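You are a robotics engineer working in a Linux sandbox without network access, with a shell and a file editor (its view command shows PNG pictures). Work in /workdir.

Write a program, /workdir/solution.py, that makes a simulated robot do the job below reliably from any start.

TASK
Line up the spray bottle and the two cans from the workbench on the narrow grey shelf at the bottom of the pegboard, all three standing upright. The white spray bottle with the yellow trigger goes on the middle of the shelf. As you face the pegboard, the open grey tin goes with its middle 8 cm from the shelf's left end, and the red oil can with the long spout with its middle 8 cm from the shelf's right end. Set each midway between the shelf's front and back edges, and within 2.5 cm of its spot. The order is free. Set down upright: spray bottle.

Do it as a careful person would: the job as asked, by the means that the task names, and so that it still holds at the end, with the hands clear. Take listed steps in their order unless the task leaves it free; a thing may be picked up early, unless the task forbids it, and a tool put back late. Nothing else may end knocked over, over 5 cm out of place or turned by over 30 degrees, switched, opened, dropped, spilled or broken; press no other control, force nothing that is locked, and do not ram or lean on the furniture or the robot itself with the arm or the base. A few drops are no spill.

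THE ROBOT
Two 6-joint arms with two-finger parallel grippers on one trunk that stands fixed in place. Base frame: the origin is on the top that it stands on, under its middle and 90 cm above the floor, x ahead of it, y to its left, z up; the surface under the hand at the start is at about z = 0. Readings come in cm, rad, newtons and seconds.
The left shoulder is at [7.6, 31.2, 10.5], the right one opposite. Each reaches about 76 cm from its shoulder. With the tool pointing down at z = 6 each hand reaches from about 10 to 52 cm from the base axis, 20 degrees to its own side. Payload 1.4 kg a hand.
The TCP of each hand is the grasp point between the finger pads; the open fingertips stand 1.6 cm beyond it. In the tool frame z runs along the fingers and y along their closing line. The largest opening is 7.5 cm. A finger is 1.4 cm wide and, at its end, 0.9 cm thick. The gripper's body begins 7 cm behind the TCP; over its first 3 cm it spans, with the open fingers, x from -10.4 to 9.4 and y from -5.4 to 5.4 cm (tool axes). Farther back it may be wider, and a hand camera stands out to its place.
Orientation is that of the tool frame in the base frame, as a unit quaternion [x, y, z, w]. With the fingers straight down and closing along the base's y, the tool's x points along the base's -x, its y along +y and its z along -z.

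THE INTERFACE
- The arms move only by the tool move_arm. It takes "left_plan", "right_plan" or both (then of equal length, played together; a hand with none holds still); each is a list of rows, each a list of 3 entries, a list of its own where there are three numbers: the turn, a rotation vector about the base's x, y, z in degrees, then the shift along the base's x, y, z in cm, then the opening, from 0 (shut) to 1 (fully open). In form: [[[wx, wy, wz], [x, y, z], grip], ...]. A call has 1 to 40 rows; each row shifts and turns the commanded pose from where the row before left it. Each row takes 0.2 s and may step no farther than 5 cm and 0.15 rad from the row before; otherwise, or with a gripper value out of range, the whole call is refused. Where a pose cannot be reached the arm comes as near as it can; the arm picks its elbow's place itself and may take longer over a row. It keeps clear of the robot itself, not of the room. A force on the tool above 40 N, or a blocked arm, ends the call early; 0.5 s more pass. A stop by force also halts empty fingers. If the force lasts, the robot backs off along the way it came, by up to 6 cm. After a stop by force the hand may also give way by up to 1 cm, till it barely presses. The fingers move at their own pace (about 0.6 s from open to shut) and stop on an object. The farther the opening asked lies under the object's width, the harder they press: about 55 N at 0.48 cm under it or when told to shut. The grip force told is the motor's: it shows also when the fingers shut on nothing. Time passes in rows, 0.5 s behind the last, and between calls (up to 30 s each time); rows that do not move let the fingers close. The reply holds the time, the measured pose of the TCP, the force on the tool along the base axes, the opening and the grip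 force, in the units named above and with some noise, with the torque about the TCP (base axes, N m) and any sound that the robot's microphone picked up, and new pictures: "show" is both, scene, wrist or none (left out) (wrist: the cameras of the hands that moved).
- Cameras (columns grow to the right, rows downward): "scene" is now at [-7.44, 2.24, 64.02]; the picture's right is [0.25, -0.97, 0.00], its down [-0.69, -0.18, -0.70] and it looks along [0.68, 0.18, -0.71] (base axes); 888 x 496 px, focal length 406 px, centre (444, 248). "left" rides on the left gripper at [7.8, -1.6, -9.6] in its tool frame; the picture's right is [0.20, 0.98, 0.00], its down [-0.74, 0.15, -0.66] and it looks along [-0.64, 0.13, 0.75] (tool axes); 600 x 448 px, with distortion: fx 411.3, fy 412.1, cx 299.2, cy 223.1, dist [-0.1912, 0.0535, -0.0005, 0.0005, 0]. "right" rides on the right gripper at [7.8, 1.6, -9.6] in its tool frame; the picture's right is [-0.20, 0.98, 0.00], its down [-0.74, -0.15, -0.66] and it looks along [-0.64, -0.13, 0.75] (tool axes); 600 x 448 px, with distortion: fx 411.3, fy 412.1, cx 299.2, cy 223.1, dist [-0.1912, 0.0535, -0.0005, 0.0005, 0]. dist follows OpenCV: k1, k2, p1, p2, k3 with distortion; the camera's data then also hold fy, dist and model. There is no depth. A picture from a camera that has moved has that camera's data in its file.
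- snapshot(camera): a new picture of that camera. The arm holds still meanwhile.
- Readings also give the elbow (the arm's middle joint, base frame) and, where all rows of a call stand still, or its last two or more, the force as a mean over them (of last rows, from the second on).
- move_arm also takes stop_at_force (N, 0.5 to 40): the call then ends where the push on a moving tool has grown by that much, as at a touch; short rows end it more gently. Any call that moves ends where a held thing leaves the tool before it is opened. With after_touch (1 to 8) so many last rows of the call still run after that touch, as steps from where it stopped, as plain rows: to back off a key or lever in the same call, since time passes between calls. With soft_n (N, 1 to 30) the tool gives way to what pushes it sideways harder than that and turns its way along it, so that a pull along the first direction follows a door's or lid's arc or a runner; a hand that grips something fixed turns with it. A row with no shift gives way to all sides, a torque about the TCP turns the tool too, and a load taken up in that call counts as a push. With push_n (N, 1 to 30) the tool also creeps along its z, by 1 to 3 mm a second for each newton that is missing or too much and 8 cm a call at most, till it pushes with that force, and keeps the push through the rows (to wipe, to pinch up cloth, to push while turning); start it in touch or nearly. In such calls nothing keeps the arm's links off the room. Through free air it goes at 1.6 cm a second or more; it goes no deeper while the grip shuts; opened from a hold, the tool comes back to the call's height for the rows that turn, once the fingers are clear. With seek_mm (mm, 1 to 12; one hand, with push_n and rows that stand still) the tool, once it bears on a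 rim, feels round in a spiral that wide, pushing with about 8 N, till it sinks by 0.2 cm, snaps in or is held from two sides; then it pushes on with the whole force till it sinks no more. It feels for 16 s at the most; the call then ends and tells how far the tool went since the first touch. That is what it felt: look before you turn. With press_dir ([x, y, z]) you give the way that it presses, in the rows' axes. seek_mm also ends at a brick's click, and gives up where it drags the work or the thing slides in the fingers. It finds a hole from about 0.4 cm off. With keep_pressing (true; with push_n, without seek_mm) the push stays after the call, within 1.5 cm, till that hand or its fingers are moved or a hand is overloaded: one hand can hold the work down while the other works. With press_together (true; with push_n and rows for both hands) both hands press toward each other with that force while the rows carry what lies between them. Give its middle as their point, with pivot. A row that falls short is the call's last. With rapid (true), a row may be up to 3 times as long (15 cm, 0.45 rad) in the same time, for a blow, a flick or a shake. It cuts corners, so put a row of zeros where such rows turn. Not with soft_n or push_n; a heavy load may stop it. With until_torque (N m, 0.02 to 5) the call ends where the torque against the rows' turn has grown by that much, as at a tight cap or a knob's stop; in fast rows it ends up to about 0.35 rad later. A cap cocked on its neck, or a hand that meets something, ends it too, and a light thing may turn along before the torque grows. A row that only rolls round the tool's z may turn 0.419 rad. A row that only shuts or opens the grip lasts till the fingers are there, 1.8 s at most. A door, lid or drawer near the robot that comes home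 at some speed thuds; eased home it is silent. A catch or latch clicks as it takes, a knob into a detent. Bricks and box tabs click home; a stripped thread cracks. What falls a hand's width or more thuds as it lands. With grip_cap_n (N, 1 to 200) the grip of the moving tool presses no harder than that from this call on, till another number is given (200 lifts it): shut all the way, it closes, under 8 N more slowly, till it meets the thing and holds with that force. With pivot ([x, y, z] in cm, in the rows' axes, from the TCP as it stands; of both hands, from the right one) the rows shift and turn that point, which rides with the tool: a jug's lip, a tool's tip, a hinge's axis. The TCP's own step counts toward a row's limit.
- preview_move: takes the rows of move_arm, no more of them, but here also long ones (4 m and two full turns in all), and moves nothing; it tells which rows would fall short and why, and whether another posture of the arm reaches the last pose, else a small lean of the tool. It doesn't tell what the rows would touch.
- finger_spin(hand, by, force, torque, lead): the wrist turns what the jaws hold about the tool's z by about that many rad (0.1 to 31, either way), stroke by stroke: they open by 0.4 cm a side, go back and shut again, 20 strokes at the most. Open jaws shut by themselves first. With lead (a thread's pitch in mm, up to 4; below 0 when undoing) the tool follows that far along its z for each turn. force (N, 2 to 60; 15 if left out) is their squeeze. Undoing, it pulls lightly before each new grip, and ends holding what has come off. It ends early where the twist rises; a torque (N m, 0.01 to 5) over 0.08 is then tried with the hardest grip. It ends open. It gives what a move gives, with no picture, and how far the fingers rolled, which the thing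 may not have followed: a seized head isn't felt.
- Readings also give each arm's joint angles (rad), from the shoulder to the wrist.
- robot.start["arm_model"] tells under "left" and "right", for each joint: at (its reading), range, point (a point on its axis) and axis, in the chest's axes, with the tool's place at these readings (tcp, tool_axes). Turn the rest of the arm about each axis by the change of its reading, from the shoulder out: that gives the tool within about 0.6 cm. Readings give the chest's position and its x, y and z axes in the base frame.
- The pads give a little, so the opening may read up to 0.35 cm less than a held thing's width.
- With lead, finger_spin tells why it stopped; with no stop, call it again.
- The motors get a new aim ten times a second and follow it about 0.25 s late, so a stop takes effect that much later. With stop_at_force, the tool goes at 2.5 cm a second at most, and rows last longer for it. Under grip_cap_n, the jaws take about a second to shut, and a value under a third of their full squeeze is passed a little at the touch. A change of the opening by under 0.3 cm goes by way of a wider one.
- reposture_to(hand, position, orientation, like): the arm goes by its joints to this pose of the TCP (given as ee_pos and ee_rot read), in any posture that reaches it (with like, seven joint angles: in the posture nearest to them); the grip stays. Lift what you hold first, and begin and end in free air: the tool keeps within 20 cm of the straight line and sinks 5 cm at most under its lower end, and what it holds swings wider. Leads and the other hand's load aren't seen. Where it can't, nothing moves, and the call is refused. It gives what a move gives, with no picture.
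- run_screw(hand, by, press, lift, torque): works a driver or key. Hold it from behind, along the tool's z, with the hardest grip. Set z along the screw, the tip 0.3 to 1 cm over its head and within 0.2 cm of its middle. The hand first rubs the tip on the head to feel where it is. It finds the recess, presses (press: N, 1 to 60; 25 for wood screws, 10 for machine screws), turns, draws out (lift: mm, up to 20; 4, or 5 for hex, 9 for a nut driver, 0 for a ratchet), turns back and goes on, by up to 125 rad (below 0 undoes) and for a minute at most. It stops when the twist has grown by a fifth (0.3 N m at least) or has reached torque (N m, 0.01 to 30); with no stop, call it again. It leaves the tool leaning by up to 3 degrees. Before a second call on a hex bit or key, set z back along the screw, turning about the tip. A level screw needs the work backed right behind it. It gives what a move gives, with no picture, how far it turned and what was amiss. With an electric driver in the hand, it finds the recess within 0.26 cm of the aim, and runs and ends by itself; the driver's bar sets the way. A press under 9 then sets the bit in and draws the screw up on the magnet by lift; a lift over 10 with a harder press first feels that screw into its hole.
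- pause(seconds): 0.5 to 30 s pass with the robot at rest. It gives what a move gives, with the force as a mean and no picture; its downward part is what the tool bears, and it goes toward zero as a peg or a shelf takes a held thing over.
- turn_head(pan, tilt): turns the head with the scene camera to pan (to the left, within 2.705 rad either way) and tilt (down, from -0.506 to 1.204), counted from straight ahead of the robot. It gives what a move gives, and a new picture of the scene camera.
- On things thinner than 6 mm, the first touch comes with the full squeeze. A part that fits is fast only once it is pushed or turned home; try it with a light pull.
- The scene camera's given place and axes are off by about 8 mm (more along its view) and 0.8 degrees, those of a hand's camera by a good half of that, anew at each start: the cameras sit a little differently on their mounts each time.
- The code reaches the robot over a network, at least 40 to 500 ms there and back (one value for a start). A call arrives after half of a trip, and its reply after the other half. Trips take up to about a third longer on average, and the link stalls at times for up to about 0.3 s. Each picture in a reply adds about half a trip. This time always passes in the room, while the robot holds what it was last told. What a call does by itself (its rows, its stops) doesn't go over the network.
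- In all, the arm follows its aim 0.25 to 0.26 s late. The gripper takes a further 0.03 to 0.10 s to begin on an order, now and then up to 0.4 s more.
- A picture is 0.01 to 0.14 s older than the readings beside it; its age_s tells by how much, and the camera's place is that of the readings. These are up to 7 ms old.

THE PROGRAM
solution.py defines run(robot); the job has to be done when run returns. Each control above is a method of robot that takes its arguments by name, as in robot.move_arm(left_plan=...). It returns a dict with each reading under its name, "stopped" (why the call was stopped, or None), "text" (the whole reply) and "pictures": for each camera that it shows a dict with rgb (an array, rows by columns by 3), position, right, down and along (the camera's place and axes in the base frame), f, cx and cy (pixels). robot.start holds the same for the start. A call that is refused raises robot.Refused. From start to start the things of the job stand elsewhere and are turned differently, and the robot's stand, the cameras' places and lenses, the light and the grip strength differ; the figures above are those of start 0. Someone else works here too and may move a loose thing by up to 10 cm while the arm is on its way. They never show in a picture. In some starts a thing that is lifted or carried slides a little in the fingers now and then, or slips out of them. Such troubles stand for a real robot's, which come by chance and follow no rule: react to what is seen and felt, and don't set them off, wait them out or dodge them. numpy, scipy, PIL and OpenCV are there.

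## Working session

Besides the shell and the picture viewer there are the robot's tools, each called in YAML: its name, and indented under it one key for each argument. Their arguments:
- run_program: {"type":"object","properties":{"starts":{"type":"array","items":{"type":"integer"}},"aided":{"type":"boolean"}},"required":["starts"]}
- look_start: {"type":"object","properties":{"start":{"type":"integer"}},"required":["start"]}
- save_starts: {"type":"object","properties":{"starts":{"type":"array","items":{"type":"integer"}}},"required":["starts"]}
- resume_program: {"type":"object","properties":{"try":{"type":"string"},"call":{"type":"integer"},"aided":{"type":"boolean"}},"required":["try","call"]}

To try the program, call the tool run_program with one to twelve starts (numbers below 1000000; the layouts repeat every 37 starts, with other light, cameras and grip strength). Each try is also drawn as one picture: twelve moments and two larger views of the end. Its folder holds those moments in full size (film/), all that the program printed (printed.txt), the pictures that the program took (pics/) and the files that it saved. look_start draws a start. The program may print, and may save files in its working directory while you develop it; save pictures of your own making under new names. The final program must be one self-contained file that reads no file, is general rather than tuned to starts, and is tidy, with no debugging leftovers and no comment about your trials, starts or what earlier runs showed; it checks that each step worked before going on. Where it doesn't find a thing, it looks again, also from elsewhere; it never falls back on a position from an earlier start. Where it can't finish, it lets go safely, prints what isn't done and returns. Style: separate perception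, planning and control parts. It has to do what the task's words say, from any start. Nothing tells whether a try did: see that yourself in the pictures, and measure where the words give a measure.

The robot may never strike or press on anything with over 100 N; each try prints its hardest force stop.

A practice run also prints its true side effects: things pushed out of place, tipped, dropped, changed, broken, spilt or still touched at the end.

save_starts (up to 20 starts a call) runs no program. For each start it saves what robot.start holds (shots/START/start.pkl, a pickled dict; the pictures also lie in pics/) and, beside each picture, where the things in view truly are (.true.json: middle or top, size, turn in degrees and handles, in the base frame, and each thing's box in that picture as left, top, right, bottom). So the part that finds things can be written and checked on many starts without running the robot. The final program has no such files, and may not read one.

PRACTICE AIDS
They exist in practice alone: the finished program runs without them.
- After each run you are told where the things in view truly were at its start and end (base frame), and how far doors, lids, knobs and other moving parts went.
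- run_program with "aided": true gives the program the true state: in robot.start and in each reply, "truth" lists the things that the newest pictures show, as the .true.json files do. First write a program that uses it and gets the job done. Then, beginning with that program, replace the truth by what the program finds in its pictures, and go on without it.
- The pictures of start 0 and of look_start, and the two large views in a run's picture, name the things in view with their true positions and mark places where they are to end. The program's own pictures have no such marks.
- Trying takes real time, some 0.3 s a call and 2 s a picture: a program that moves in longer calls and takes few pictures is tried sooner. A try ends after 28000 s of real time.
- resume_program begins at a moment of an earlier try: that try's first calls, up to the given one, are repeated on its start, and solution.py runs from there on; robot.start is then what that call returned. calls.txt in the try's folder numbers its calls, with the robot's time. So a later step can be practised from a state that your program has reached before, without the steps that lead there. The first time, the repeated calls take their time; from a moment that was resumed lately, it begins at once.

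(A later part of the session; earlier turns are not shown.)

View /workdir/v/a.png

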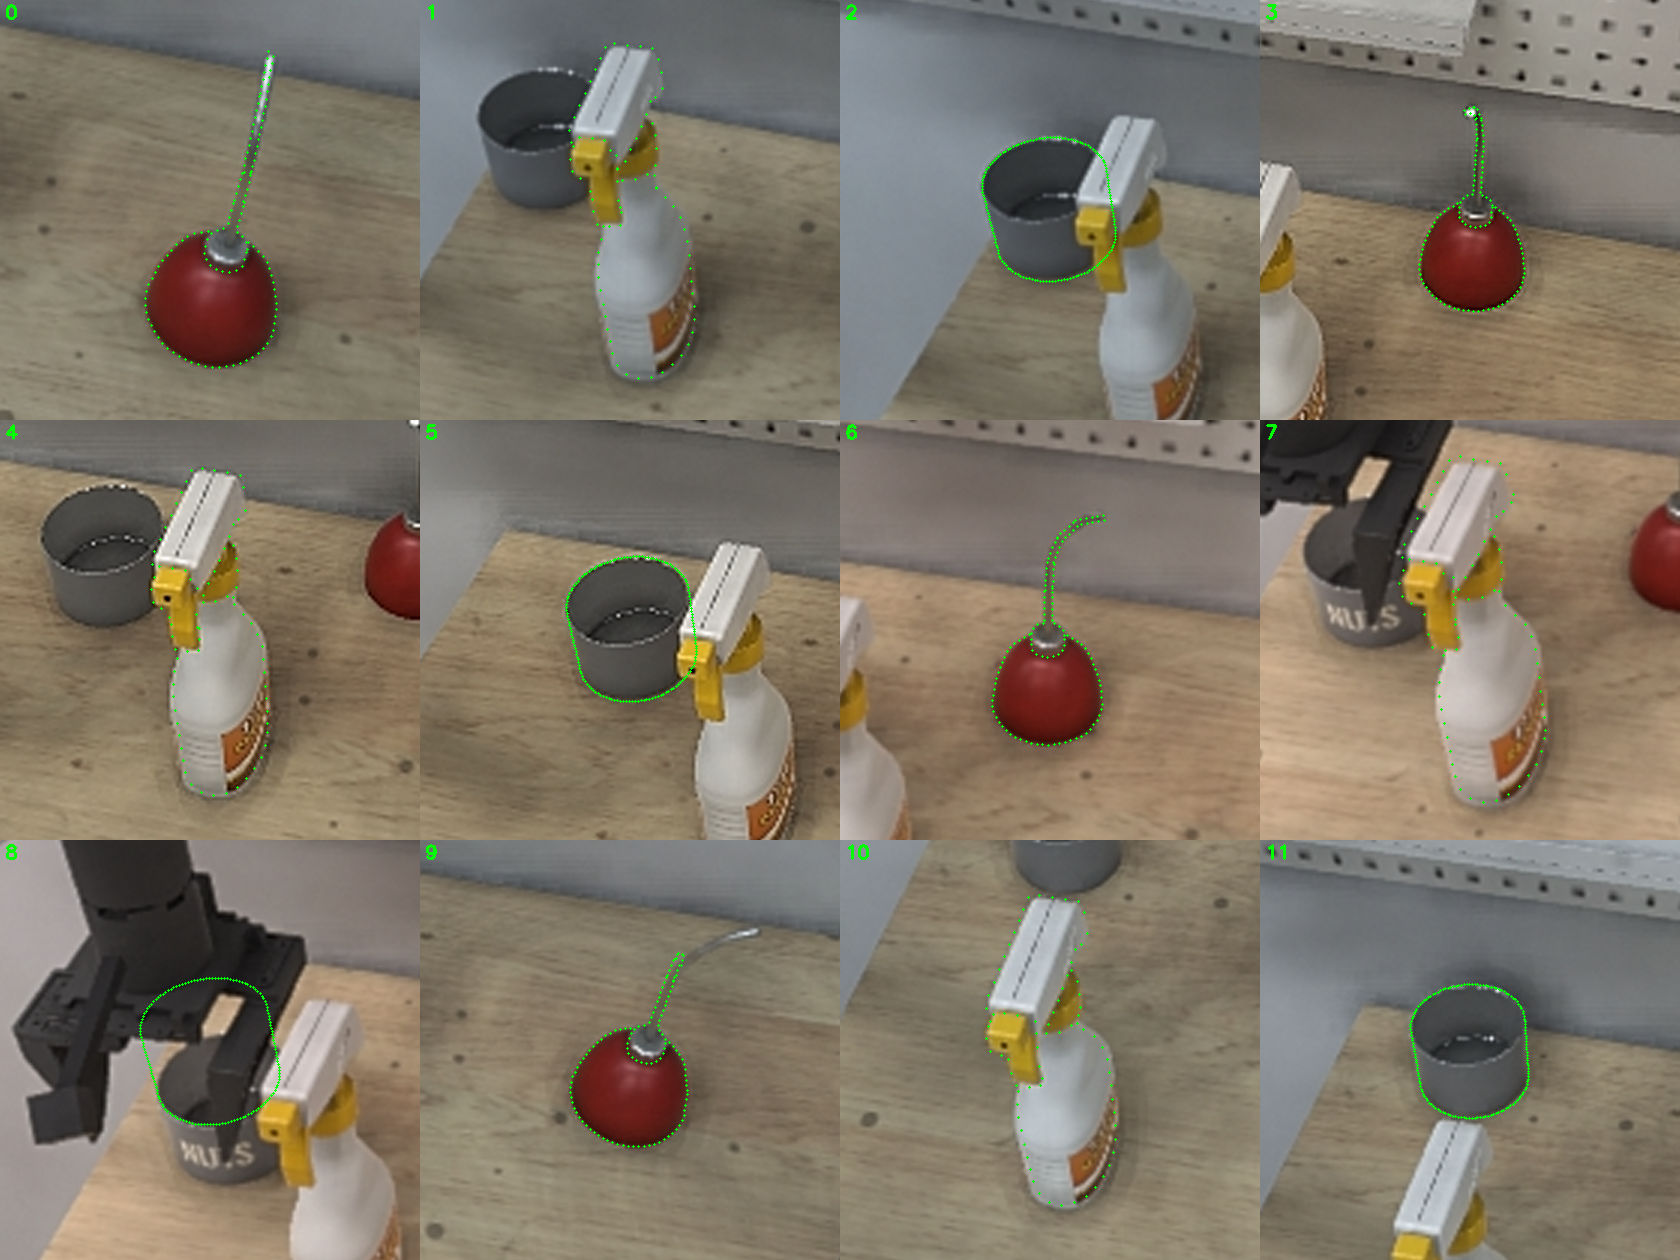

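```bash
cd /workdir && ls -la . parts dev && cat parts/10_base.py
```

```text
.:
total 52
drwxr-xr-x  9 agent agent 4096 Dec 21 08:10 .
drwxr-xr-x 22 root  root  4096 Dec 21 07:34 ..
drwxr-xr-x  2 agent agent 4096 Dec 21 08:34 dev
-rw-r--r--  1 agent agent  779 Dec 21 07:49 mont.py
drwxr-xr-x  2 agent agent 4096 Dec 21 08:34 parts
drwxr-xr-x  2 agent agent 4096 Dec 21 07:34 pics
drwxr-xr-x  4 agent agent 4096 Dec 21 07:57 runs
drwxr-xr-x 39 agent agent 4096 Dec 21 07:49 shots
-rw-r--r--  1 agent agent 6256 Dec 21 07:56 solution.py
drwxr-xr-x  3 agent agent 4096 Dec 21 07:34 start0
-rw-r--r--  1 agent agent  598 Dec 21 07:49 tab.py
drwxr-xr-x  2 agent agent 4096 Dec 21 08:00 v

dev:
total 112
drwxr-xr-x 2 agent agent 4096 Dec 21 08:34 .
drwxr-xr-x 9 agent agent 4096 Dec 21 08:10 ..
-rw-r--r-- 1 agent agent 1966 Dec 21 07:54 cam.py
-rw-r--r-- 1 agent agent  362 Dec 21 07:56 chk.py
-rw-r--r-- 1 agent agent 1258 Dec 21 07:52 e1.py
-rw-r--r-- 1 agent agent 1624 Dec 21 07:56 e2.py
-rw-r--r-- 1 agent agent 4632 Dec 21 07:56 kin.py
-rw-r--r-- 1 agent agent 3040 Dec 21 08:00 lat.py
-rw-r--r-- 1 agent agent  779 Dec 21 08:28 mont_.py
-rw-r--r-- 1 agent agent 1870 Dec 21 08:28 p1.py
-rw-r--r-- 1 agent agent  995 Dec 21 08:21 p2.py
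-rw-r--r-- 1 agent agent 1248 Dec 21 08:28 s1.py
-rw-r--r-- 1 agent agent 1612 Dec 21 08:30 s2.py
-rw-r--r-- 1 agent agent  967 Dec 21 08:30 s3.py
-rw-r--r-- 1 agent agent  800 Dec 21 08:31 s4.py
-rw-r--r-- 1 agent agent 1511 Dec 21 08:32 s5.py
-rw-r--r-- 1 agent agent 2214 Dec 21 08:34 s6.py
-rw-r--r-- 1 agent agent  378 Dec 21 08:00 t1.py
-rw-r--r-- 1 agent agent  969 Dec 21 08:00 t2.py
-rw-r--r-- 1 agent agent 1189 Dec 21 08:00 t3.py
-rw-r--r-- 1 agent agent 1585 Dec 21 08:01 t4.py
-rw-r--r-- 1 agent agent  651 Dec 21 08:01 t5.py
-rw-r--r-- 1 agent agent 1085 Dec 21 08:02 t6.py
-rw-r--r-- 1 agent agent  530 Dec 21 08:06 t7.py
-rw-r--r-- 1 agent agent 1266 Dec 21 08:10 t8.py
-rw-r--r-- 1 agent agent  689 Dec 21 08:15 t9.py
-rw-r--r-- 1 agent agent 1161 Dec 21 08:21 w.py

parts:
total 60
drwxr-xr-x 2 agent agent  4096 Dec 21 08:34 .
drwxr-xr-x 9 agent agent  4096 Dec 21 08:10 ..
-rw-r--r-- 1 agent agent 15978 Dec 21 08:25 10_base.py
-rw-r--r-- 1 agent agent  8015 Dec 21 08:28 20_see.py
-rw-r--r-- 1 agent agent 10505 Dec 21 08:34 22_fit.py
-rw-r--r-- 1 agent agent 13810 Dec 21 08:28 30_plan.py
"""Line up the tin, the spray bottle and the oil can on the pegboard's shelf.

The file has four parts: models (shapes and kinematics), perception, planning
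and control.  Lengths are in cm and angles in rad.  Poses are 4 x 4 matrices in
the base frame.  The pegboard's grid of holes is the common reference of the
head camera and the hand camera.
"""
import itertools
from collections import namedtuple

import cv2
import numpy as np
from scipy.ndimage import distance_transform_edt
from scipy.optimize import least_squares
from scipy.sparse import csr_matrix
from scipy.sparse.csgraph import dijkstra
from scipy.spatial import cKDTree
from scipy.spatial.transform import Rotation

deg = np.radians
UP = np.array([0.0, 0.0, 1.0])


# =============================================================================
# Models
# =============================================================================

def shift(offset):
    offset = np.asarray(offset, float)
    pose = np.tile(np.eye(4), offset.shape[:-1] + (1, 1))
    pose[..., :3, 3] = offset
    return pose


def turn(axis, angle):
    """Rotation about the x (0), y (1) or z (2) axis."""
    angle = np.asarray(angle, float)
    pose = np.tile(np.eye(4), angle.shape + (1, 1))
    a, b = (axis + 1) % 3, (axis + 2) % 3
    pose[..., a, a] = pose[..., b, b] = np.cos(angle)
    pose[..., b, a] = np.sin(angle)
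    pose[..., a, b] = -pose[..., b, a]
    return pose


def rigid(rotation, position):
    pose = shift(position)
    pose[:3, :3] = rotation.as_matrix()
    return pose


def inverse(pose):
    back = shift(np.zeros(pose.shape[:-2] + (3,)))
    back[..., :3, :3] = np.swapaxes(pose[..., :3, :3], -1, -2)
    return back @ shift(-pose[..., :3, 3])


def apply(pose, points):
    return points @ np.swapaxes(pose[..., :3, :3], -1, -2) + pose[..., None, :3, 3]


def nudge(pose, step):
    """The pose shifted by step[:3] and turned about its origin by step[3:]."""
    moved = pose.copy()
    moved[:3, :3] = Rotation.from_rotvec(step[3:]).as_matrix() @ pose[:3, :3]
    moved[:3, 3] += step[:3]
    return moved


def difference(pose, reference):
    """The step that nudges the reference onto the pose."""
    spin = Rotation.from_matrix(pose[:3, :3] @ reference[:3, :3].T)
    return np.r_[pose[:3, 3] - reference[:3, 3], spin.as_rotvec()]


def distance(pose, other):
    return np.linalg.norm(pose[..., :3, 3] - other[..., :3, 3], axis=-1)


def heading(pose):
    return np.arctan2(pose[..., 1, 0], pose[..., 0, 0])


def lean(pose):
    return np.arccos(np.clip(pose[..., 2, 2], -1, 1))


def wrap(angle):
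    return (angle + np.pi) % (2 * np.pi) - np.pi


def unit(vectors):
    return vectors / np.maximum(np.linalg.norm(vectors, axis=-1, keepdims=True), 1e-9)


def tool_pose(coords):
    """Pose from x, y, z, heading, bank and pitch below the horizon."""
    coords = np.asarray(coords, float)
    return (shift(coords[..., :3]) @ turn(2, coords[..., 3]) @ turn(0, coords[..., 4])
            @ turn(1, coords[..., 5] + np.pi / 2))


def tool_coords(pose):
    level = (pose @ turn(1, -np.pi / 2))[..., :3, :3]
    return np.concatenate([pose[..., :3, 3], np.stack([
        np.arctan2(-level[..., 0, 1], level[..., 1, 1]),
        np.arcsin(np.clip(level[..., 2, 1], -1, 1)),
        np.arctan2(-level[..., 2, 0], level[..., 2, 2])], -1)], -1)


# ---- The arm -----------------------------------------------------------------

FULL_OPENING = 7.5

# Spheres (x, y, z, radius) that cover the links, each in its link's frame.
UPPER_ARM = np.array([[0, 0, z, 4.0] for z in (5, 10, 15, 20)]
                     + [[0, y, 26.4, 4.6] for y in (-2, 2)])
FOREARM = np.array([[-6.5, y, 4, 4.0] for y in (-2, 2)]
                   + [[-6, 0, z, 4.0] for z in (8.5, 12.5, 16.5, 20.5, 24.5)])
WRIST = np.array([[0, 0, 3.5, 4.0], [-4.5, 0, 7.2, 3.6], [-7.3, 0, 7.2, 3.6]])
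PALM = np.array([[-4.4, 0, z, 3.3] for z in (-10.5, -13.5, -16.6)]
                + [[x, y, -7.9, 1.7] for x in (-7.7, -5.3, -2.9, -0.6)
                   for y in (-3.5, -1.2, 1.2, 3.5)])
HAND_CAMERA = np.array([[8.0, 1.7, -10.6, 1.8]]
                       + [[x, 0.2 * x, 0.2 * x - 12.3, 0.9] for x in (0.8, 2.5, 4.2, 5.9)])
# A finger's spheres (x, z, radius) lie against the plane of its pad.
FINGER = np.array([
    [0.4, 1.15, 0.5], [0.3, 0.3, 0.6], [-0.7, 0.2, 0.6], [0.2, -0.8, 0.7], [-1.0, -0.9, 0.7],
    [-2.2, -0.8, 0.7], [0.0, -2.2, 0.9], [-1.7, -2.3, 0.9], [-3.5, -2.0, 0.9], [-0.2, -3.7, 1.15],
    [-2.6, -3.8, 1.15], [-5.2, -3.4, 1.15], [-0.3, -5.3, 1.3], [-2.6, -5.3, 1.3],
    [-4.9, -5.3, 1.3], [-7.1, -4.9, 1.3], [-9.1, -5.4, 1.3]])
FOOT_RADIUS = 5.5
HEAD_POST, POST_RADIUS = np.array([[0, 0, 0], [-6.5, 0, 65.0]]), 5.5


def finger_spheres(opening):
    x, z, radius = FINGER.T
    return np.vstack([np.c_[x, side * (opening / 2 + radius), z, radius] for side in (-1, 1)])


class Arm:
    """Kinematics of one arm.  Its joint angles are zero with the arm straight up."""

    JOINTS = [0, 1, 3, 4, 5, 6]
    STRAIGHT = np.array([0, 0, 0, 0, np.pi / 2, 0])

    def __init__(self, start, side):
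        self.side = side
        model = start["arm_model"][side]
        at, axes, points, ranges = (np.array(model[key], float)[self.JOINTS]
                                    for key in ("at", "axis", "point", "range"))
        mirror = np.sign(axes[0, 2])
        self.signs = np.array([mirror, 1, 1, 1, mirror, mirror])
        self.limits = np.sort(self.signs * (ranges.T - self.STRAIGHT), axis=0)
        pose, places = shift(start["chest position"]), []
        for angle, axis, point in zip(self.STRAIGHT - at, unit(axes), points):
            places.append(apply(pose, point)[0])
            pose = pose @ rigid(Rotation.from_rotvec(angle * axis), point) @ shift(-point)
        foot, shoulder, elbow, wrist, cross, roll = places
        self.foot = foot * [1, 1, 0]
        cross = np.r_[roll[:2], cross[2]]
        chain = [self.foot, shoulder, elbow, wrist, cross, apply(pose, np.array(model["tcp"]))[0]]
        self.links = np.diff(chain, axis=0) * [1, 0, 1]
        self.palm = np.vstack([PALM, HAND_CAMERA * [1, mirror, 1, 1]])
        # The true arm differs from the read one by a shift of its foot and by joint offsets.
        self.error = np.zeros(9)

    def read_joints(self, reading):
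        angles = np.array(reading[self.side + "_joint angles"])[self.JOINTS]
        return self.signs * (angles - self.STRAIGHT)

    def read_pose(self, reading):
        return rigid(Rotation.from_quat(reading[self.side + "_ee_rot"]),
                     reading[self.side + "_ee_pos"])

    def frames(self, joints):
        """Frames of upper arm, forearm, wrist and tool."""
        q = np.moveaxis(joints, -1, 0)
        upper = shift(self.foot) @ turn(2, q[0]) @ shift(self.links[0]) @ turn(1, q[1])
        fore = upper @ shift(self.links[1]) @ turn(1, q[2])
        wrist = fore @ shift(self.links[2]) @ turn(1, q[3])
        tool = wrist @ shift(self.links[3]) @ turn(0, q[4]) @ turn(2, q[5]) @ shift(self.links[4])
        return upper, fore, wrist, tool

    def solve(self, pose):
        """Joint angles for tool poses, and whether the arm is long enough."""
        cross = (pose @ shift(-self.links[4]))[..., :3, 3] - self.foot
        swing = np.arctan2(cross[..., 1], cross[..., 0])
        local = turn(2, -swing) @ pose
        dip = np.arctan2(local[..., 0, 2], local[..., 2, 2]) % (2 * np.pi)
        out = (np.hypot(cross[..., 0], cross[..., 1]) - self.links[0, 0]
               - self.links[3, 2] * np.sin(dip))
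        high = cross[..., 2] - self.links[0, 2] - self.links[3, 2] * np.cos(dip)
        upper, fore = np.linalg.norm(self.links[1:3], axis=1)
        cosine = (out ** 2 + high ** 2 - upper ** 2 - fore ** 2) / (2 * upper * fore)
        bend = np.arccos(np.clip(cosine, -1, 1))
        shoulder = (np.arctan2(out, high)
                    - np.arctan2(fore * np.sin(bend), upper + fore * np.cos(bend)))
        elbow = bend - np.arctan2(self.links[2, 0], self.links[2, 2])
        joints = np.stack([swing, shoulder, elbow, dip - shoulder - elbow,
                           -np.arcsin(np.clip(local[..., 1, 2], -1, 1)),
                           np.arctan2(local[..., 1, 0], local[..., 1, 1])], -1)
        return joints, np.abs(cosine) < np.cos(0.25)

    def true_frames(self, joints, error=None):
        error = self.error if error is None else error
        return [shift(error[:3]) @ frame for frame in self.frames(joints + error[3:])]

    def true_pose(self, read_pose, error=None):
        return self.true_frames(self.solve(read_pose)[0], error)[-1]

    def joints_for(self, pose):
        """Joint readings that put the tool truly at the poses, and their slack to the limits."""
        joints, reached = self.solve(shift(-self.error[:3]) @ pose)
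        joints = joints - self.error[3:]
        slack = np.minimum(joints - self.limits[0], self.limits[1] - joints).min(-1)
        return joints, np.where(reached, slack, -1.0)

    def hand_spheres(self, opening):
        return np.vstack([self.palm, finger_spheres(opening)])

    def spheres(self, joints, opening):
        """Centres and radii of the spheres that cover the arm; the hand's come last."""
        parts = UPPER_ARM, FOREARM, WRIST, self.hand_spheres(opening)
        centres = [apply(frame, part[:, :3]) for frame, part in zip(self.true_frames(joints), parts)]
        return np.concatenate(centres, -2), np.concatenate([part[:, 3] for part in parts])


# ---- The pegboard and what is fixed around it ----------------------------------
# Board frame: on the bench under the middle of the board's face, x into the board.

HOLE_PITCH = 2.54
HOLE_COLUMNS, HOLE_ROWS = 32, 24
FIRST_HOLE = np.array([-15.5 * HOLE_PITCH, 16.28])
SHELF_LENGTH, SHELF_DEPTH, SHELF_TOP, LIP_TOP = 48.0, 9.8, 25.8, 27.2
BENCH_LEFT_END = 13.0

# Boxes as (x from, x to, y from, y to, z from, z to).
SHELF = np.array([[-SHELF_DEPTH, 0, -SHELF_LENGTH / 2, SHELF_LENGTH / 2, 25.0, SHELF_TOP],
                  [-SHELF_DEPTH, 0.2 - SHELF_DEPTH, -SHELF_LENGTH / 2, SHELF_LENGTH / 2, 25.0, LIP_TOP]])
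SUPPORTS = np.vstack([SHELF, [[0, 100, -40, 40, 15, 77],                # board
                              [1, 100, -200, 200, 0, 200]]])            # wall
FITTINGS = np.array([[-8.5, 0, 11.1, 11.7, 44.5, 47.1],                 # lower hooks
                     [-8.5, 0, -11.7, -11.1, 44.5, 47.1],
                     [-8.5, 0, 29.5, 34.0, 44.0, 47.1],
                     [-8.5, 0, -34.0, -29.5, 44.0, 47.1],
                     [-10.5, 0, -34.0, 34.0, 64.0, 68.0],               # upper hooks
                     [-2.6, -1.2, -18.1, -14.9, 48.4, 66.0],            # spanner
                     [-6.0, 0, 26.0, 38.0, 55.0, 68.0],                 # roll of tape
                     [-22.0, 1, -200, -44.0, 50.0, 60.0],               # wall shelf
                     [-19.5, -1.5, -78.5, -55.5, 0, 2.2]])              # bench scale


def box_distance(points, boxes, limit):
    """Distance of each point from the nearest box, up to a limit; negative inside."""
    points = np.ascontiguousarray(np.moveaxis(points, -1, 0), np.float32)
    flat = points.reshape(3, -1)
    near = ((boxes[:, 0::2] < flat.max(1) + limit) & (boxes[:, 1::2] > flat.min(1) - limit)).all(1)
    nearest = np.full(points.shape[1:], limit, np.float32)
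    for box in boxes[near].astype(np.float32):
        x, y, z = (np.maximum(box[2 * k] - points[k], points[k] - box[2 * k + 1]) for k in range(3))
        outside = np.sqrt(np.maximum(x, 0) ** 2 + np.maximum(y, 0) ** 2 + np.maximum(z, 0) ** 2)
        nearest = np.minimum(nearest, outside + np.minimum(np.maximum(np.maximum(x, y), z), 0))
    return nearest


# ---- The things ----------------------------------------------------------------
# A thing's frame lies in the middle of its foot.  It is made of convex parts, and
# a part is a stack of closed rings of points.

Part = namedtuple("Part", "colour rings")


def lathe(colour, profile, count=32):
    """Part from rows of z and radius, or of z and the half axes of an oval."""
    angles = np.linspace(0, 2 * np.pi, count, endpoint=False)
    return Part(colour, np.array([np.c_[row[1] * np.cos(angles), row[-1] * np.sin(angles),
                                        np.full(count, row[0])] for row in profile]))


def slab(colour, outline, width):
    """Part from an outline in x and z, and a width in y."""
    x, z = np.array(outline, float).T
    return Part(colour, np.array([np.c_[x, np.full(len(x), y), z] for y in (-width / 2, width / 2)]))


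def tube(colour, path):
    """Parts along rows of x, z and radius."""
    path = np.array(path, float)
    along = unit(np.gradient(path[:, :2], axis=0))
    angles = np.linspace(0, 2 * np.pi, 8, endpoint=False)
    rings = np.array([np.c_[x + r * dz * np.cos(angles), r * np.sin(angles), z - r * dx * np.cos(angles)]
                      for (x, z, r), (dx, dz) in zip(path, along)])
    return [Part(colour, rings[k:k + 2]) for k in range(len(path) - 1)]


def thin_out(points, spacing):
    return points[np.unique(np.round(points / spacing), axis=0, return_index=True)[1]]


def skin(rings, open_top):
    """Points that cover a part's surface closely."""
    def subdivide(rows):
        counts = np.ceil(np.linalg.norm(np.diff(rows, axis=0), axis=-1).max(-1) / 0.2).astype(int)
        return np.concatenate([np.linspace(a, b, n + 1) for a, b, n in zip(rows, rows[1:], counts)])

    middles = np.broadcast_to(rings.mean(1, keepdims=True), rings.shape)
    sheet = subdivide(np.concatenate([middles[:1], rings] + ([] if open_top else [middles[-1:]])))
    sheet = np.swapaxes(sheet, 0, 1)
    return subdivide(np.concatenate([sheet, sheet[:1]])).reshape(-1, 3)


class Thing:
    CELL, REACH = 0.4, 9.0

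    def __init__(self, name, spot, parts, open_top=False):
        self.name, self.spot, self.parts = name, spot, parts
        self.points = thin_out(np.vstack([skin(part.rings, open_top) for part in parts]), 0.25)
        self.outline = thin_out(self.points, 1.8)
        self.height = self.points[:, 2].max()
        self.corner = self.points.min(0) - self.REACH
        free = np.ones(self.cells(self.points.max(0) + self.REACH) + 1, bool)
        free[tuple(self.cells(self.points).T)] = False
        self.field = distance_transform_edt(free, self.CELL).astype(np.float32)

    def cells(self, points):
        return np.rint((points - self.corner) / self.CELL).astype(int)

    def gap(self, points):
        """Distance of points, given in the thing's frame, from its surface."""
        cells = np.moveaxis(self.cells(points), -1, 0)
        return self.field.flat[np.ravel_multi_index(cells, self.field.shape, mode="clip")]


END_SPOT = SHELF_LENGTH / 2 - 8.0
TIN_RADIUS = 4.3
TIN = Thing("grey tin", END_SPOT, [lathe("grey", [(0, TIN_RADIUS), (6.0, TIN_RADIUS)], 48)],
            open_top=True)
BOTTLE = Thing("spray bottle", 0.0, [
    lathe("white", [(0, 3.7, 2.3), (0.5, 4.0, 2.6), (7.6, 4.0, 2.6), (8.8, 3.65, 2.45),
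                    (11.0, 2.4, 1.9), (13.2, 1.33, 1.3)]),
    lathe("white", [(13.2, 1.28), (16.0, 1.25)]),
    lathe("yellow", [(16.0, 1.58), (18.1, 1.58)]),
    lathe("yellow", [(18.1, 0.9), (19.4, 0.9)]),
    slab("white", [(-4.5, 20.0), (-1.0, 19.4), (3.7, 19.4), (3.2, 21.4), (2.4, 22.3), (-4.5, 22.5)], 2.4),
    slab("white", [(1.5, 19.4), (3.3, 18.1), (4.0, 18.4), (3.7, 19.4)], 2.4),
    slab("yellow", [(-5.9, 20.5), (-4.6, 20.5), (-4.6, 22.1), (-5.9, 22.1)], 1.6),
    slab("yellow", [(-4.2, 19.9), (-4.8, 17.6), (-4.0, 17.6), (-3.3, 19.8)], 1.2),
    slab("yellow", [(-4.8, 17.6), (-4.5, 15.4), (-3.9, 15.4), (-4.0, 17.6)], 1.2)])
OIL_CAN = Thing("oil can", -END_SPOT, [
    lathe("red", [(0, 3.8), (0.3, 3.9), (2.0, 3.65), (4.0, 3.05), (5.2, 2.15), (5.9, 1.15)]),
    lathe("steel", [(5.9, 1.15), (6.9, 1.15)], 16),
    *tube("steel", [(0, 6.9, 0.28), (0, 11.0, 0.26), (0.15, 13.5, 0.23), (0.8, 15.7, 0.2),
                    (2.0, 17.5, 0.18), (3.9, 18.8, 0.13)])])
THINGS = (TIN, BOTTLE, OIL_CAN)
```

```bash
cd /workdir && cat parts/20_see.py parts/22_fit.py
```

```text
# =============================================================================
# Perception
# =============================================================================

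DIRECTIONS = unit(np.array([d for d in itertools.product((-1, 0, 1), repeat=3) if any(d)], float))


def camera_pose(picture):
    axes = np.array([picture["right"], picture["down"], picture["along"]], float).T
    return rigid(Rotation.from_matrix(axes), picture["position"])


def sample(image, pixels):
    """Interpolated values of an image at an array of pixels."""
    flat = pixels.reshape(-1, 2).astype(np.float32)
    padded = np.resize(flat, (-(-len(flat) // 1024), 1024, 2))
    values = cv2.remap(image, padded, None, cv2.INTER_LINEAR, borderMode=cv2.BORDER_REPLICATE)
    return values.reshape((-1,) + image.shape[2:])[:len(flat)].reshape(pixels.shape[:-1] + image.shape[2:])


class View:
    """A picture with the pose of its camera and a mask of what the robot leaves free."""

    def __init__(self, picture, pose):
        self.pose = pose
        self.rgb = np.asarray(picture["rgb"], np.float32)
        self.focal = np.array([picture["f"], picture.get("fy", picture["f"])], float)
        self.centre = np.array([picture["cx"], picture["cy"]], float)
        self.distortion = np.array(picture.get("dist", [0] * 5), float)
        self.free = np.zeros(self.rgb.shape[:2], np.float32)
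        self.free[2:-2, 2:-2] = 1
        self.shade = np.log(cv2.GaussianBlur(self.rgb.mean(2), (0, 0), 0.7) + 8)

    def project(self, points, pose=None):
        local = apply(inverse(self.pose if pose is None else pose), points)
        depth = np.maximum(local[..., 2], 0.2 * np.hypot(local[..., 0], local[..., 1]) + 1e-6)
        x, y = local[..., 0] / depth, local[..., 1] / depth
        if self.distortion.any():
            k1, k2, p1, p2, k3 = self.distortion
            r2 = x * x + y * y
            gain = 1 + r2 * (k1 + r2 * (k2 + r2 * k3)) + 2 * p1 * y + 2 * p2 * x
            x, y = x * gain + p2 * r2, y * gain + p1 * r2
        return np.stack([x, y], -1) * self.focal + self.centre

    def rays(self, pixels):
        """Directions through the pixels, in the camera's frame."""
        flat = cv2.undistortPointsIter(((pixels - self.centre) / self.focal).reshape(-1, 1, 2), np.eye(3),
                                       self.distortion, None, None, (cv2.TERM_CRITERIA_COUNT, 20, 0))
        return np.c_[flat[:, 0], np.ones(len(flat))]

    def hide(self, centres, radii):
        """Take the hull of some spheres out of the free mask."""
        points = (centres[:, None] + radii[:, None, None] * DIRECTIONS).reshape(-1, 3)
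        pixels = self.project(points)
        pixels = pixels[np.abs(pixels - self.centre).max(1) < 1500]
        if len(pixels):
            cv2.fillConvexPoly(self.free, cv2.convexHull(np.rint(pixels).astype(np.int32)), 0)

    def shows(self, pixels):
        return sample(self.free, pixels) > 0.99


# ---- The pegboard's holes ------------------------------------------------------

def on_board(flat):
    return np.insert(np.asarray(flat, float), 0, 0, axis=-1)


def hit_board(rays, camera):
    """Where rays of a camera, posed in the board frame, meet the board's face."""
    rays = rays @ camera[:3, :3].T
    return camera[1:3, 3] - rays[:, 1:] * camera[0, 3] / rays[:, :1]


def find_holes(view, camera, half_width):
    """Pixels and places of the dark dots on the picture, flattened onto the board's face."""
    scale = 6.0
    places = np.stack(np.meshgrid(np.arange(-half_width, half_width, 1 / scale), np.arange(10, 82, 1 / scale)), -1)
    pixels = view.project(on_board(places), camera)
    shade = sample(view.shade, pixels)
    smooth = cv2.GaussianBlur(shade, (0, 0), 1.5)
    rows, columns = np.nonzero(((smooth == cv2.erode(smooth, np.ones((7, 7)))) & view.shows(pixels))[7:-7, 7:-7])
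    rows, columns = rows[:, None] + 7, columns[:, None] + 7
    angles = np.linspace(0, 2 * np.pi, 12, endpoint=False)
    around = rows + np.rint(6.5 * np.sin(angles)).astype(int), columns + np.rint(6.5 * np.cos(angles)).astype(int)
    ring = smooth[around]
    dot = ((ring.min(1) - smooth[rows, columns][:, 0] > 0.04) & (np.ptp(ring, axis=1) < 0.2)
           & view.shows(pixels[around]).all(1))
    down, across = np.mgrid[-4:5, -4:5].reshape(2, -1)
    patch = rows[dot] + down, columns[dot] + across
    weights = np.clip(np.median(ring[dot], axis=1, keepdims=True) - shade[patch] - 0.02, 1e-6, None)
    return (weights[..., None] * places[patch]).sum(1) / weights.sum(1, keepdims=True)


def number_holes(places):
    """The largest patch of dots that lie a pitch apart: their indices, and columns and rows."""
    tree, links = cKDTree(places), [[] for _ in places]
    for step in np.eye(2, dtype=int):
        misses, others = tree.query(places + HOLE_PITCH * step)
        for k in np.flatnonzero(misses < 0.7):
            links[k].append((others[k], step))
            links[others[k]].append((k, -step))
    left, best = set(range(len(places))), {}
    while len(left) > len(best):
        queue = [left.pop()]
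        patch = {queue[0]: np.zeros(2, int)}
        for k in queue:
            for other, step in links[k]:
                if other not in patch:
                    patch[other] = patch[k] + step
                    queue.append(other)
        left -= set(patch)
        best = max(best, patch, key=len)
    return list(best), np.array(list(best.values()))


def edge_evidence(view, camera, offsets):
    """How well the board's outline fits the picture if the camera is shifted by whole holes."""
    reach = np.abs(offsets).max(0)
    columns, rows = np.mgrid[-reach[0]:HOLE_COLUMNS + reach[0], -reach[1]:HOLE_ROWS + reach[1]]
    probes = np.array([[0, 0], [0.9, 0], [-0.9, 0], [0, 0.9], [0, -0.9]])
    pixels = view.project(on_board(FIRST_HOLE + HOLE_PITCH * np.stack([columns, rows], -1)[:, :, None] + probes), camera)
    shade, seen = sample(view.shade, pixels), view.shows(pixels).all(-1)
    depth = np.sort(shade[..., 1:] - shade[..., :1], axis=-1)[..., 1]
    votes = seen * (np.clip(depth / 0.12, 0, 1) - 0.35)
    return np.array([votes[column:column + HOLE_COLUMNS, row:row + HOLE_ROWS].sum()
                     for column, row in reach - offsets])


def register(view, camera, doubt):
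    """Correct a camera's pose in the board frame by the holes that it sees.

    Doubt is how far off it may be along the board, in y and z.  Gives the pose
    and its information matrix, or None if too few holes show.
    """
    places = find_holes(view, camera, 45 + 2 * doubt[0])
    if len(places) < 10:
        return None
    used, numbers = number_holes(places)
    if len(used) < 8 or np.ptp(numbers, axis=0).min() < 1:
        return None
    rays = view.rays(view.project(on_board(places), camera))
    numbers = numbers + np.rint(np.median((places[used] - FIRST_HOLE) / HOLE_PITCH - numbers, axis=0))
    step, leeway = np.zeros(6), np.array([10, 10, 10, 0.1, 0.1, 0.1])

    def misfit(step):
        misses = hit_board(rays[used], nudge(camera, step)) - FIRST_HOLE - HOLE_PITCH * numbers
        return np.r_[misses.ravel() / 0.07, step / leeway]

    for _ in range(3):
        fit = least_squares(misfit, step, loss="soft_l1", x_scale=leeway)
        step = fit.x
        counted = (hit_board(rays, nudge(camera, step)) - FIRST_HOLE) / HOLE_PITCH
        used = np.flatnonzero(HOLE_PITCH * np.linalg.norm(counted - np.rint(counted), axis=1) < 0.3)
        numbers = np.rint(counted[used])
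    if len(used) < max(8, 0.5 * len(places)):
        return None
    reach = np.ceil(3 * np.asarray(doubt) / HOLE_PITCH + np.abs(step[1:3]) / HOLE_PITCH).astype(int)
    offsets = np.mgrid[-reach[0]:reach[0] + 1, -reach[1]:reach[1] + 1].reshape(2, -1).T
    surprise = 0.5 * (((step[1:3] + HOLE_PITCH * offsets) / doubt) ** 2).sum(1)
    best = offsets[np.argmax(edge_evidence(view, nudge(camera, step), offsets) - surprise)]
    step[1:3] += HOLE_PITCH * best
    return nudge(camera, step), fit.jac.T @ fit.jac, len(used)


# ---- Outlines ------------------------------------------------------------------

COLOURS = ("red", "yellow", "white", "grey", "steel", "dark")
Outline = namedtuple("Outline", "points normals depths colours weights")
Fit = namedtuple("Fit", "pose quality seen")


def ramp(values, zero, one):
    return np.clip((values - zero) / (one - zero), 0, 1)


def board_white(view, camera):
    """The colour of the board between its holes, for a camera posed in the board frame."""
    columns, rows = np.mgrid[1:HOLE_COLUMNS - 2, 5:HOLE_ROWS - 2] + 0.5
    pixels = view.project(on_board(FIRST_HOLE + HOLE_PITCH * np.stack([columns, rows], -1)), camera)
    values = sample(view.rgb, pixels)[view.shows(pixels)]
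    if len(values) < 15:
        return None
    bright = values.mean(1)
    return np.median(values[(bright >= np.percentile(bright, 40)) & (values.max(1) < 254)], axis=0)


def colour_likeness(rgb, white):
    """How much each pixel looks like each of the COLOURS, from 0 to 1."""
    red, green, blue = np.moveaxis(np.log((rgb + 8) / (white + 8)), -1, 0)
    light, warm, yellow = (red + green + blue) / 3, red - green, green - blue
    neutral = ramp(np.abs(warm + yellow - 0.03), 0.24, 0.12)
    return np.stack([ramp(warm - yellow, 0.1, 0.4), ramp(yellow - warm, 0.2, 0.5),
                     neutral * ramp(light, -0.9, -0.4),
                     neutral * ramp(light, -0.25, -0.6) * ramp(light, -1.9, -1.4),
                     ramp(np.abs(warm + yellow - 0.03), 0.4, 0.2), ramp(light, -0.5, -0.9)], -1)


def outline(parts, pose, view, count=120):
    """Points of a shape, in its own frame, that lie on the borders of its colours in a view."""
    hulls = []
    for part in parts:
        corners = part.rings.reshape(-1, 3)
        pixels = view.project(apply(pose, corners)).astype(np.float32)
        order = cv2.convexHull(pixels, returnPoints=False)[:, 0]
        hulls.append((np.linalg.norm(apply(pose, corners).mean(0) - view.pose[:3, 3]),
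                      COLOURS.index(part.colour), corners[order], pixels[order]))
    hulls.sort(key=lambda hull: -hull[0])
    everything = np.vstack([hull[3] for hull in hulls])
    low, zoom = everything.min(0), 380 / np.ptp(everything, axis=0).max()
    canvas = np.full((400, 400), -1, np.int8)
    for _, colour, _, pixels in hulls:
        cv2.fillConvexPoly(canvas, np.rint(((pixels - low) * zoom + 10) * 8).astype(np.int32), colour, shift=3)
    spacing = sum(cv2.arcLength(hull[3], True) for hull in hulls) / count
    rows = []
    for _, colour, corners, pixels in hulls:
        sides = np.roll(pixels, -1, axis=0) - pixels
        way = np.r_[0, np.cumsum(np.linalg.norm(sides, axis=1))]
        stops = np.arange(min(spacing, way[-1]) / 2, way[-1], spacing)
        side = np.searchsorted(way, stops) - 1
        share = ((stops - way[side]) / np.diff(way)[side])[:, None]
        points = corners[side] + share * (np.roll(corners, -1, axis=0) - corners)[side]
        normals = unit(sides[side][:, ::-1] * [1, -1])
        spots = (view.project(apply(pose, points)) - low) * zoom + 10
        inside, outside = (canvas[tuple(np.rint(spots + way * normals).astype(int).clip(0, 399).T[::-1])]
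                           for way in (-1.0, 3.0))
        depth = min(cv2.minAreaRect(pixels)[1]) / 2
        rows.append(np.c_[points, normals, np.tile([depth, colour], (len(points), 1))]
                    [(inside == colour) & (outside != colour)])
    rows = np.vstack(rows)
    colours = rows[:, 6].astype(int)
    return Outline(rows[:, :3], rows[:, 3:5], rows[:, 5], colours, np.where(colours < 2, 2.0, 1.0))


class Gauge:
    """Measures how well outlines lie on the edges of one view."""

    def __init__(self, view, white, free=None):
        self.view, self.free = view, view.free if free is None else free
        self.white, self.levels = white, {}

    def level(self, blur):
        if blur not in self.levels:
            rgb = cv2.GaussianBlur(self.view.rgb, (0, 0), 0.5 * blur)
            likeness = colour_likeness(rgb, self.white.astype(np.float32)).astype(np.float32)
            self.levels[blur] = rgb, likeness
        return self.levels[blur]

    def edges(self, shape, pixels, blur, gap):
        """Contrast across the outline at the pixels, and how well the colour inside it suits."""
        rgb, likeness = self.level(blur)
        step = np.minimum(gap, np.maximum(shape.depths, 0.6))[:, None] * shape.normals
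        inside, outside = sample(rgb, pixels - step), sample(rgb, pixels + gap * shape.normals)
        change = inside - outside
        grey = change.mean(-1, keepdims=True)
        contrast = np.linalg.norm(grey + 2.5 * (change - grey), axis=-1) / self.white.mean()
        deeper = pixels - np.minimum(blur + 1.0, shape.depths)[:, None] * shape.normals
        spots = np.rint(deeper).astype(int).clip(0, np.array(rgb.shape[1::-1]) - 1)
        return contrast, likeness[spots[..., 1], spots[..., 0], shape.colours]

    def shows(self, pixels):
        return sample(self.free, pixels) > 0.99

    def support(self, shape, poses, blur):
        """For each pose: the outline's weighted agreement with the picture, and the weight in sight."""
        pixels = self.view.project(apply(poses, shape.points))
        contrast, suits = self.edges(shape, pixels, blur, blur)
        seen = self.shows(pixels) * shape.weights / shape.weights.sum()
        return (seen * suits * contrast ** 2 / (contrast ** 2 + 0.012)).sum(-1), seen.sum(-1)

    def matches(self, shape, pose, reach):
        """The best edge within reach of each outline point: its pixel and how far to trust it."""
        offsets = np.arange(-reach, reach + 0.01, 0.5)
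        pixels = self.view.project(apply(pose, shape.points))
        contrast, suits = self.edges(shape, pixels + offsets[:, None, None] * shape.normals, 1.2, 0.8)
        strength = contrast * (suits + 0.05)
        peak = np.argmax(strength * np.exp(-0.5 * (offsets[:, None] / reach) ** 2), axis=0)
        near = np.abs(offsets[:, None] - offsets[peak]) <= 1.0
        mass = near * contrast ** 3 + 1e-9
        found = pixels + ((offsets[:, None] * mass).sum(0) / mass.sum(0))[:, None] * shape.normals
        best = strength[peak, np.arange(len(peak))]
        return found, self.shows(pixels) * self.shows(found) * best ** 2 / (best ** 2 + 0.005)


def merit(support, seen):
    return support - 0.4 * seen


def vary(anchor, steps):
    """Rigid motions by steps that are given in the anchor's frame."""
    motion = shift(steps[..., :3])
    motion[..., :3, :3] = Rotation.from_rotvec(steps[..., 3:]).as_matrix()
    return anchor @ motion @ inverse(anchor)


def judge(parts, pose, gauges):
    """How well a shape at a pose agrees with the views, and how much of it they show."""
    support, seen = np.sum([gauge.support(outline(parts, pose, gauge.view), pose, 1.6)
                            for gauge in gauges], axis=0)
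    return Fit(pose, support / max(seen, 1e-6), seen)


def fit_shape(parts, guess, gauges, spread, anchor=None):
    """Fit a shape whose pose is known to within a spread, given in the anchor's frame."""
    anchor, spread = guess if anchor is None else anchor, np.asarray(spread, float)
    rng = np.random.default_rng(0)
    free = np.flatnonzero(spread)
    basis = np.diag(spread)[free]

    def posed(values):
        return vary(anchor, values @ basis) @ guess

    # First close in by trying poses, on pictures that are blurred less and less.
    mean, scatter = np.zeros(len(free)), 1.4 * np.eye(len(free))
    for count in (1200, 500, 400, 300, 300):
        trials = mean + rng.normal(size=(count, len(free))) @ scatter
        poses, scores = posed(trials), -0.004 * (trials ** 2).sum(1)
        for gauge in gauges:
            shape = outline(parts, posed(mean), gauge.view, 70)
            sway = gauge.view.project(apply(poses[:40], shape.points)).std(0).mean()
            scores += merit(*gauge.support(shape, poses, next(b for b in (8, 5, 3, 1.6) if b < max(sway / 3, 2))))
        best = trials[np.argsort(-scores)[:12]]
        mean = np.average(best, axis=0, weights=np.arange(12, 0, -1) ** 2)
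        scatter = np.linalg.cholesky(np.cov(best.T).reshape(scatter.shape) + 0.06 * scatter.T @ scatter).T

    # Then pull the outline onto the nearest edges.
    for reach in (4.0, 3.0, 2.5, 2.0):
        poses = posed(mean + 0.01 * np.vstack([np.zeros(len(free)), np.eye(len(free))]))
        slopes, misses, trusts = [], [], []
        for gauge in gauges:
            shape = outline(parts, poses[0], gauge.view, 240)
            found, trust = gauge.matches(shape, poses[0], reach)
            off = ((found - gauge.view.project(apply(poses, shape.points))) * shape.normals).sum(-1)
            slopes.append((off[0] - off[1:]).T / 0.01)
            misses.append(off[0])
            trusts.append(trust)
        slopes, misses, trusts = np.vstack(slopes), np.concatenate(misses), np.concatenate(trusts)
        step = np.zeros(len(free))
        for _ in range(5):
            weights = 0.25 * trusts / (1 + ((misses - slopes @ step) / (0.4 * reach)) ** 2)
            step = np.linalg.solve(slopes.T * weights @ slopes + np.eye(len(free)),
                                   slopes.T * weights @ misses - mean)
        mean = mean + step
    return judge(parts, posed(mean), gauges)


def best_turn(parts, pose, gauges):
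    """The pose turned about its upright axis so that it best suits the views."""
    fits = [judge(parts, pose @ turn(2, angle), gauges) for angle in deg(np.arange(0, 360, 7.5))]
    return max(fits, key=lambda fit: merit(fit.quality * fit.seen, fit.seen)).pose


def likely_places(parts, stances, places, gauge, count=3):
    """Of all stances at all places, a few distinct poses that suit a view best."""
    tiles = np.unique(np.floor(places[:, :2] / 15), axis=0, return_inverse=True)[1].ravel()
    poses, scores = [], []
    for tile in range(tiles.max() + 1):
        here = places[tiles == tile]
        for stance in stances:
            shape = outline(parts, shift(here.mean(0)) @ stance, gauge.view, 50)
            trials = shift(here) @ stance
            score = merit(*gauge.support(shape, trials, 3))
            poses.append(trials[np.argsort(-score)[:5]])
            scores.append(-np.sort(-score)[:5])
    poses = np.concatenate(poses)[np.argsort(-np.concatenate(scores))]
    chosen = []
    while len(poses) and len(chosen) < count:
        chosen.append(poses[0])
        poses = poses[distance(poses, poses[0]) > 3]
    return chosen
```

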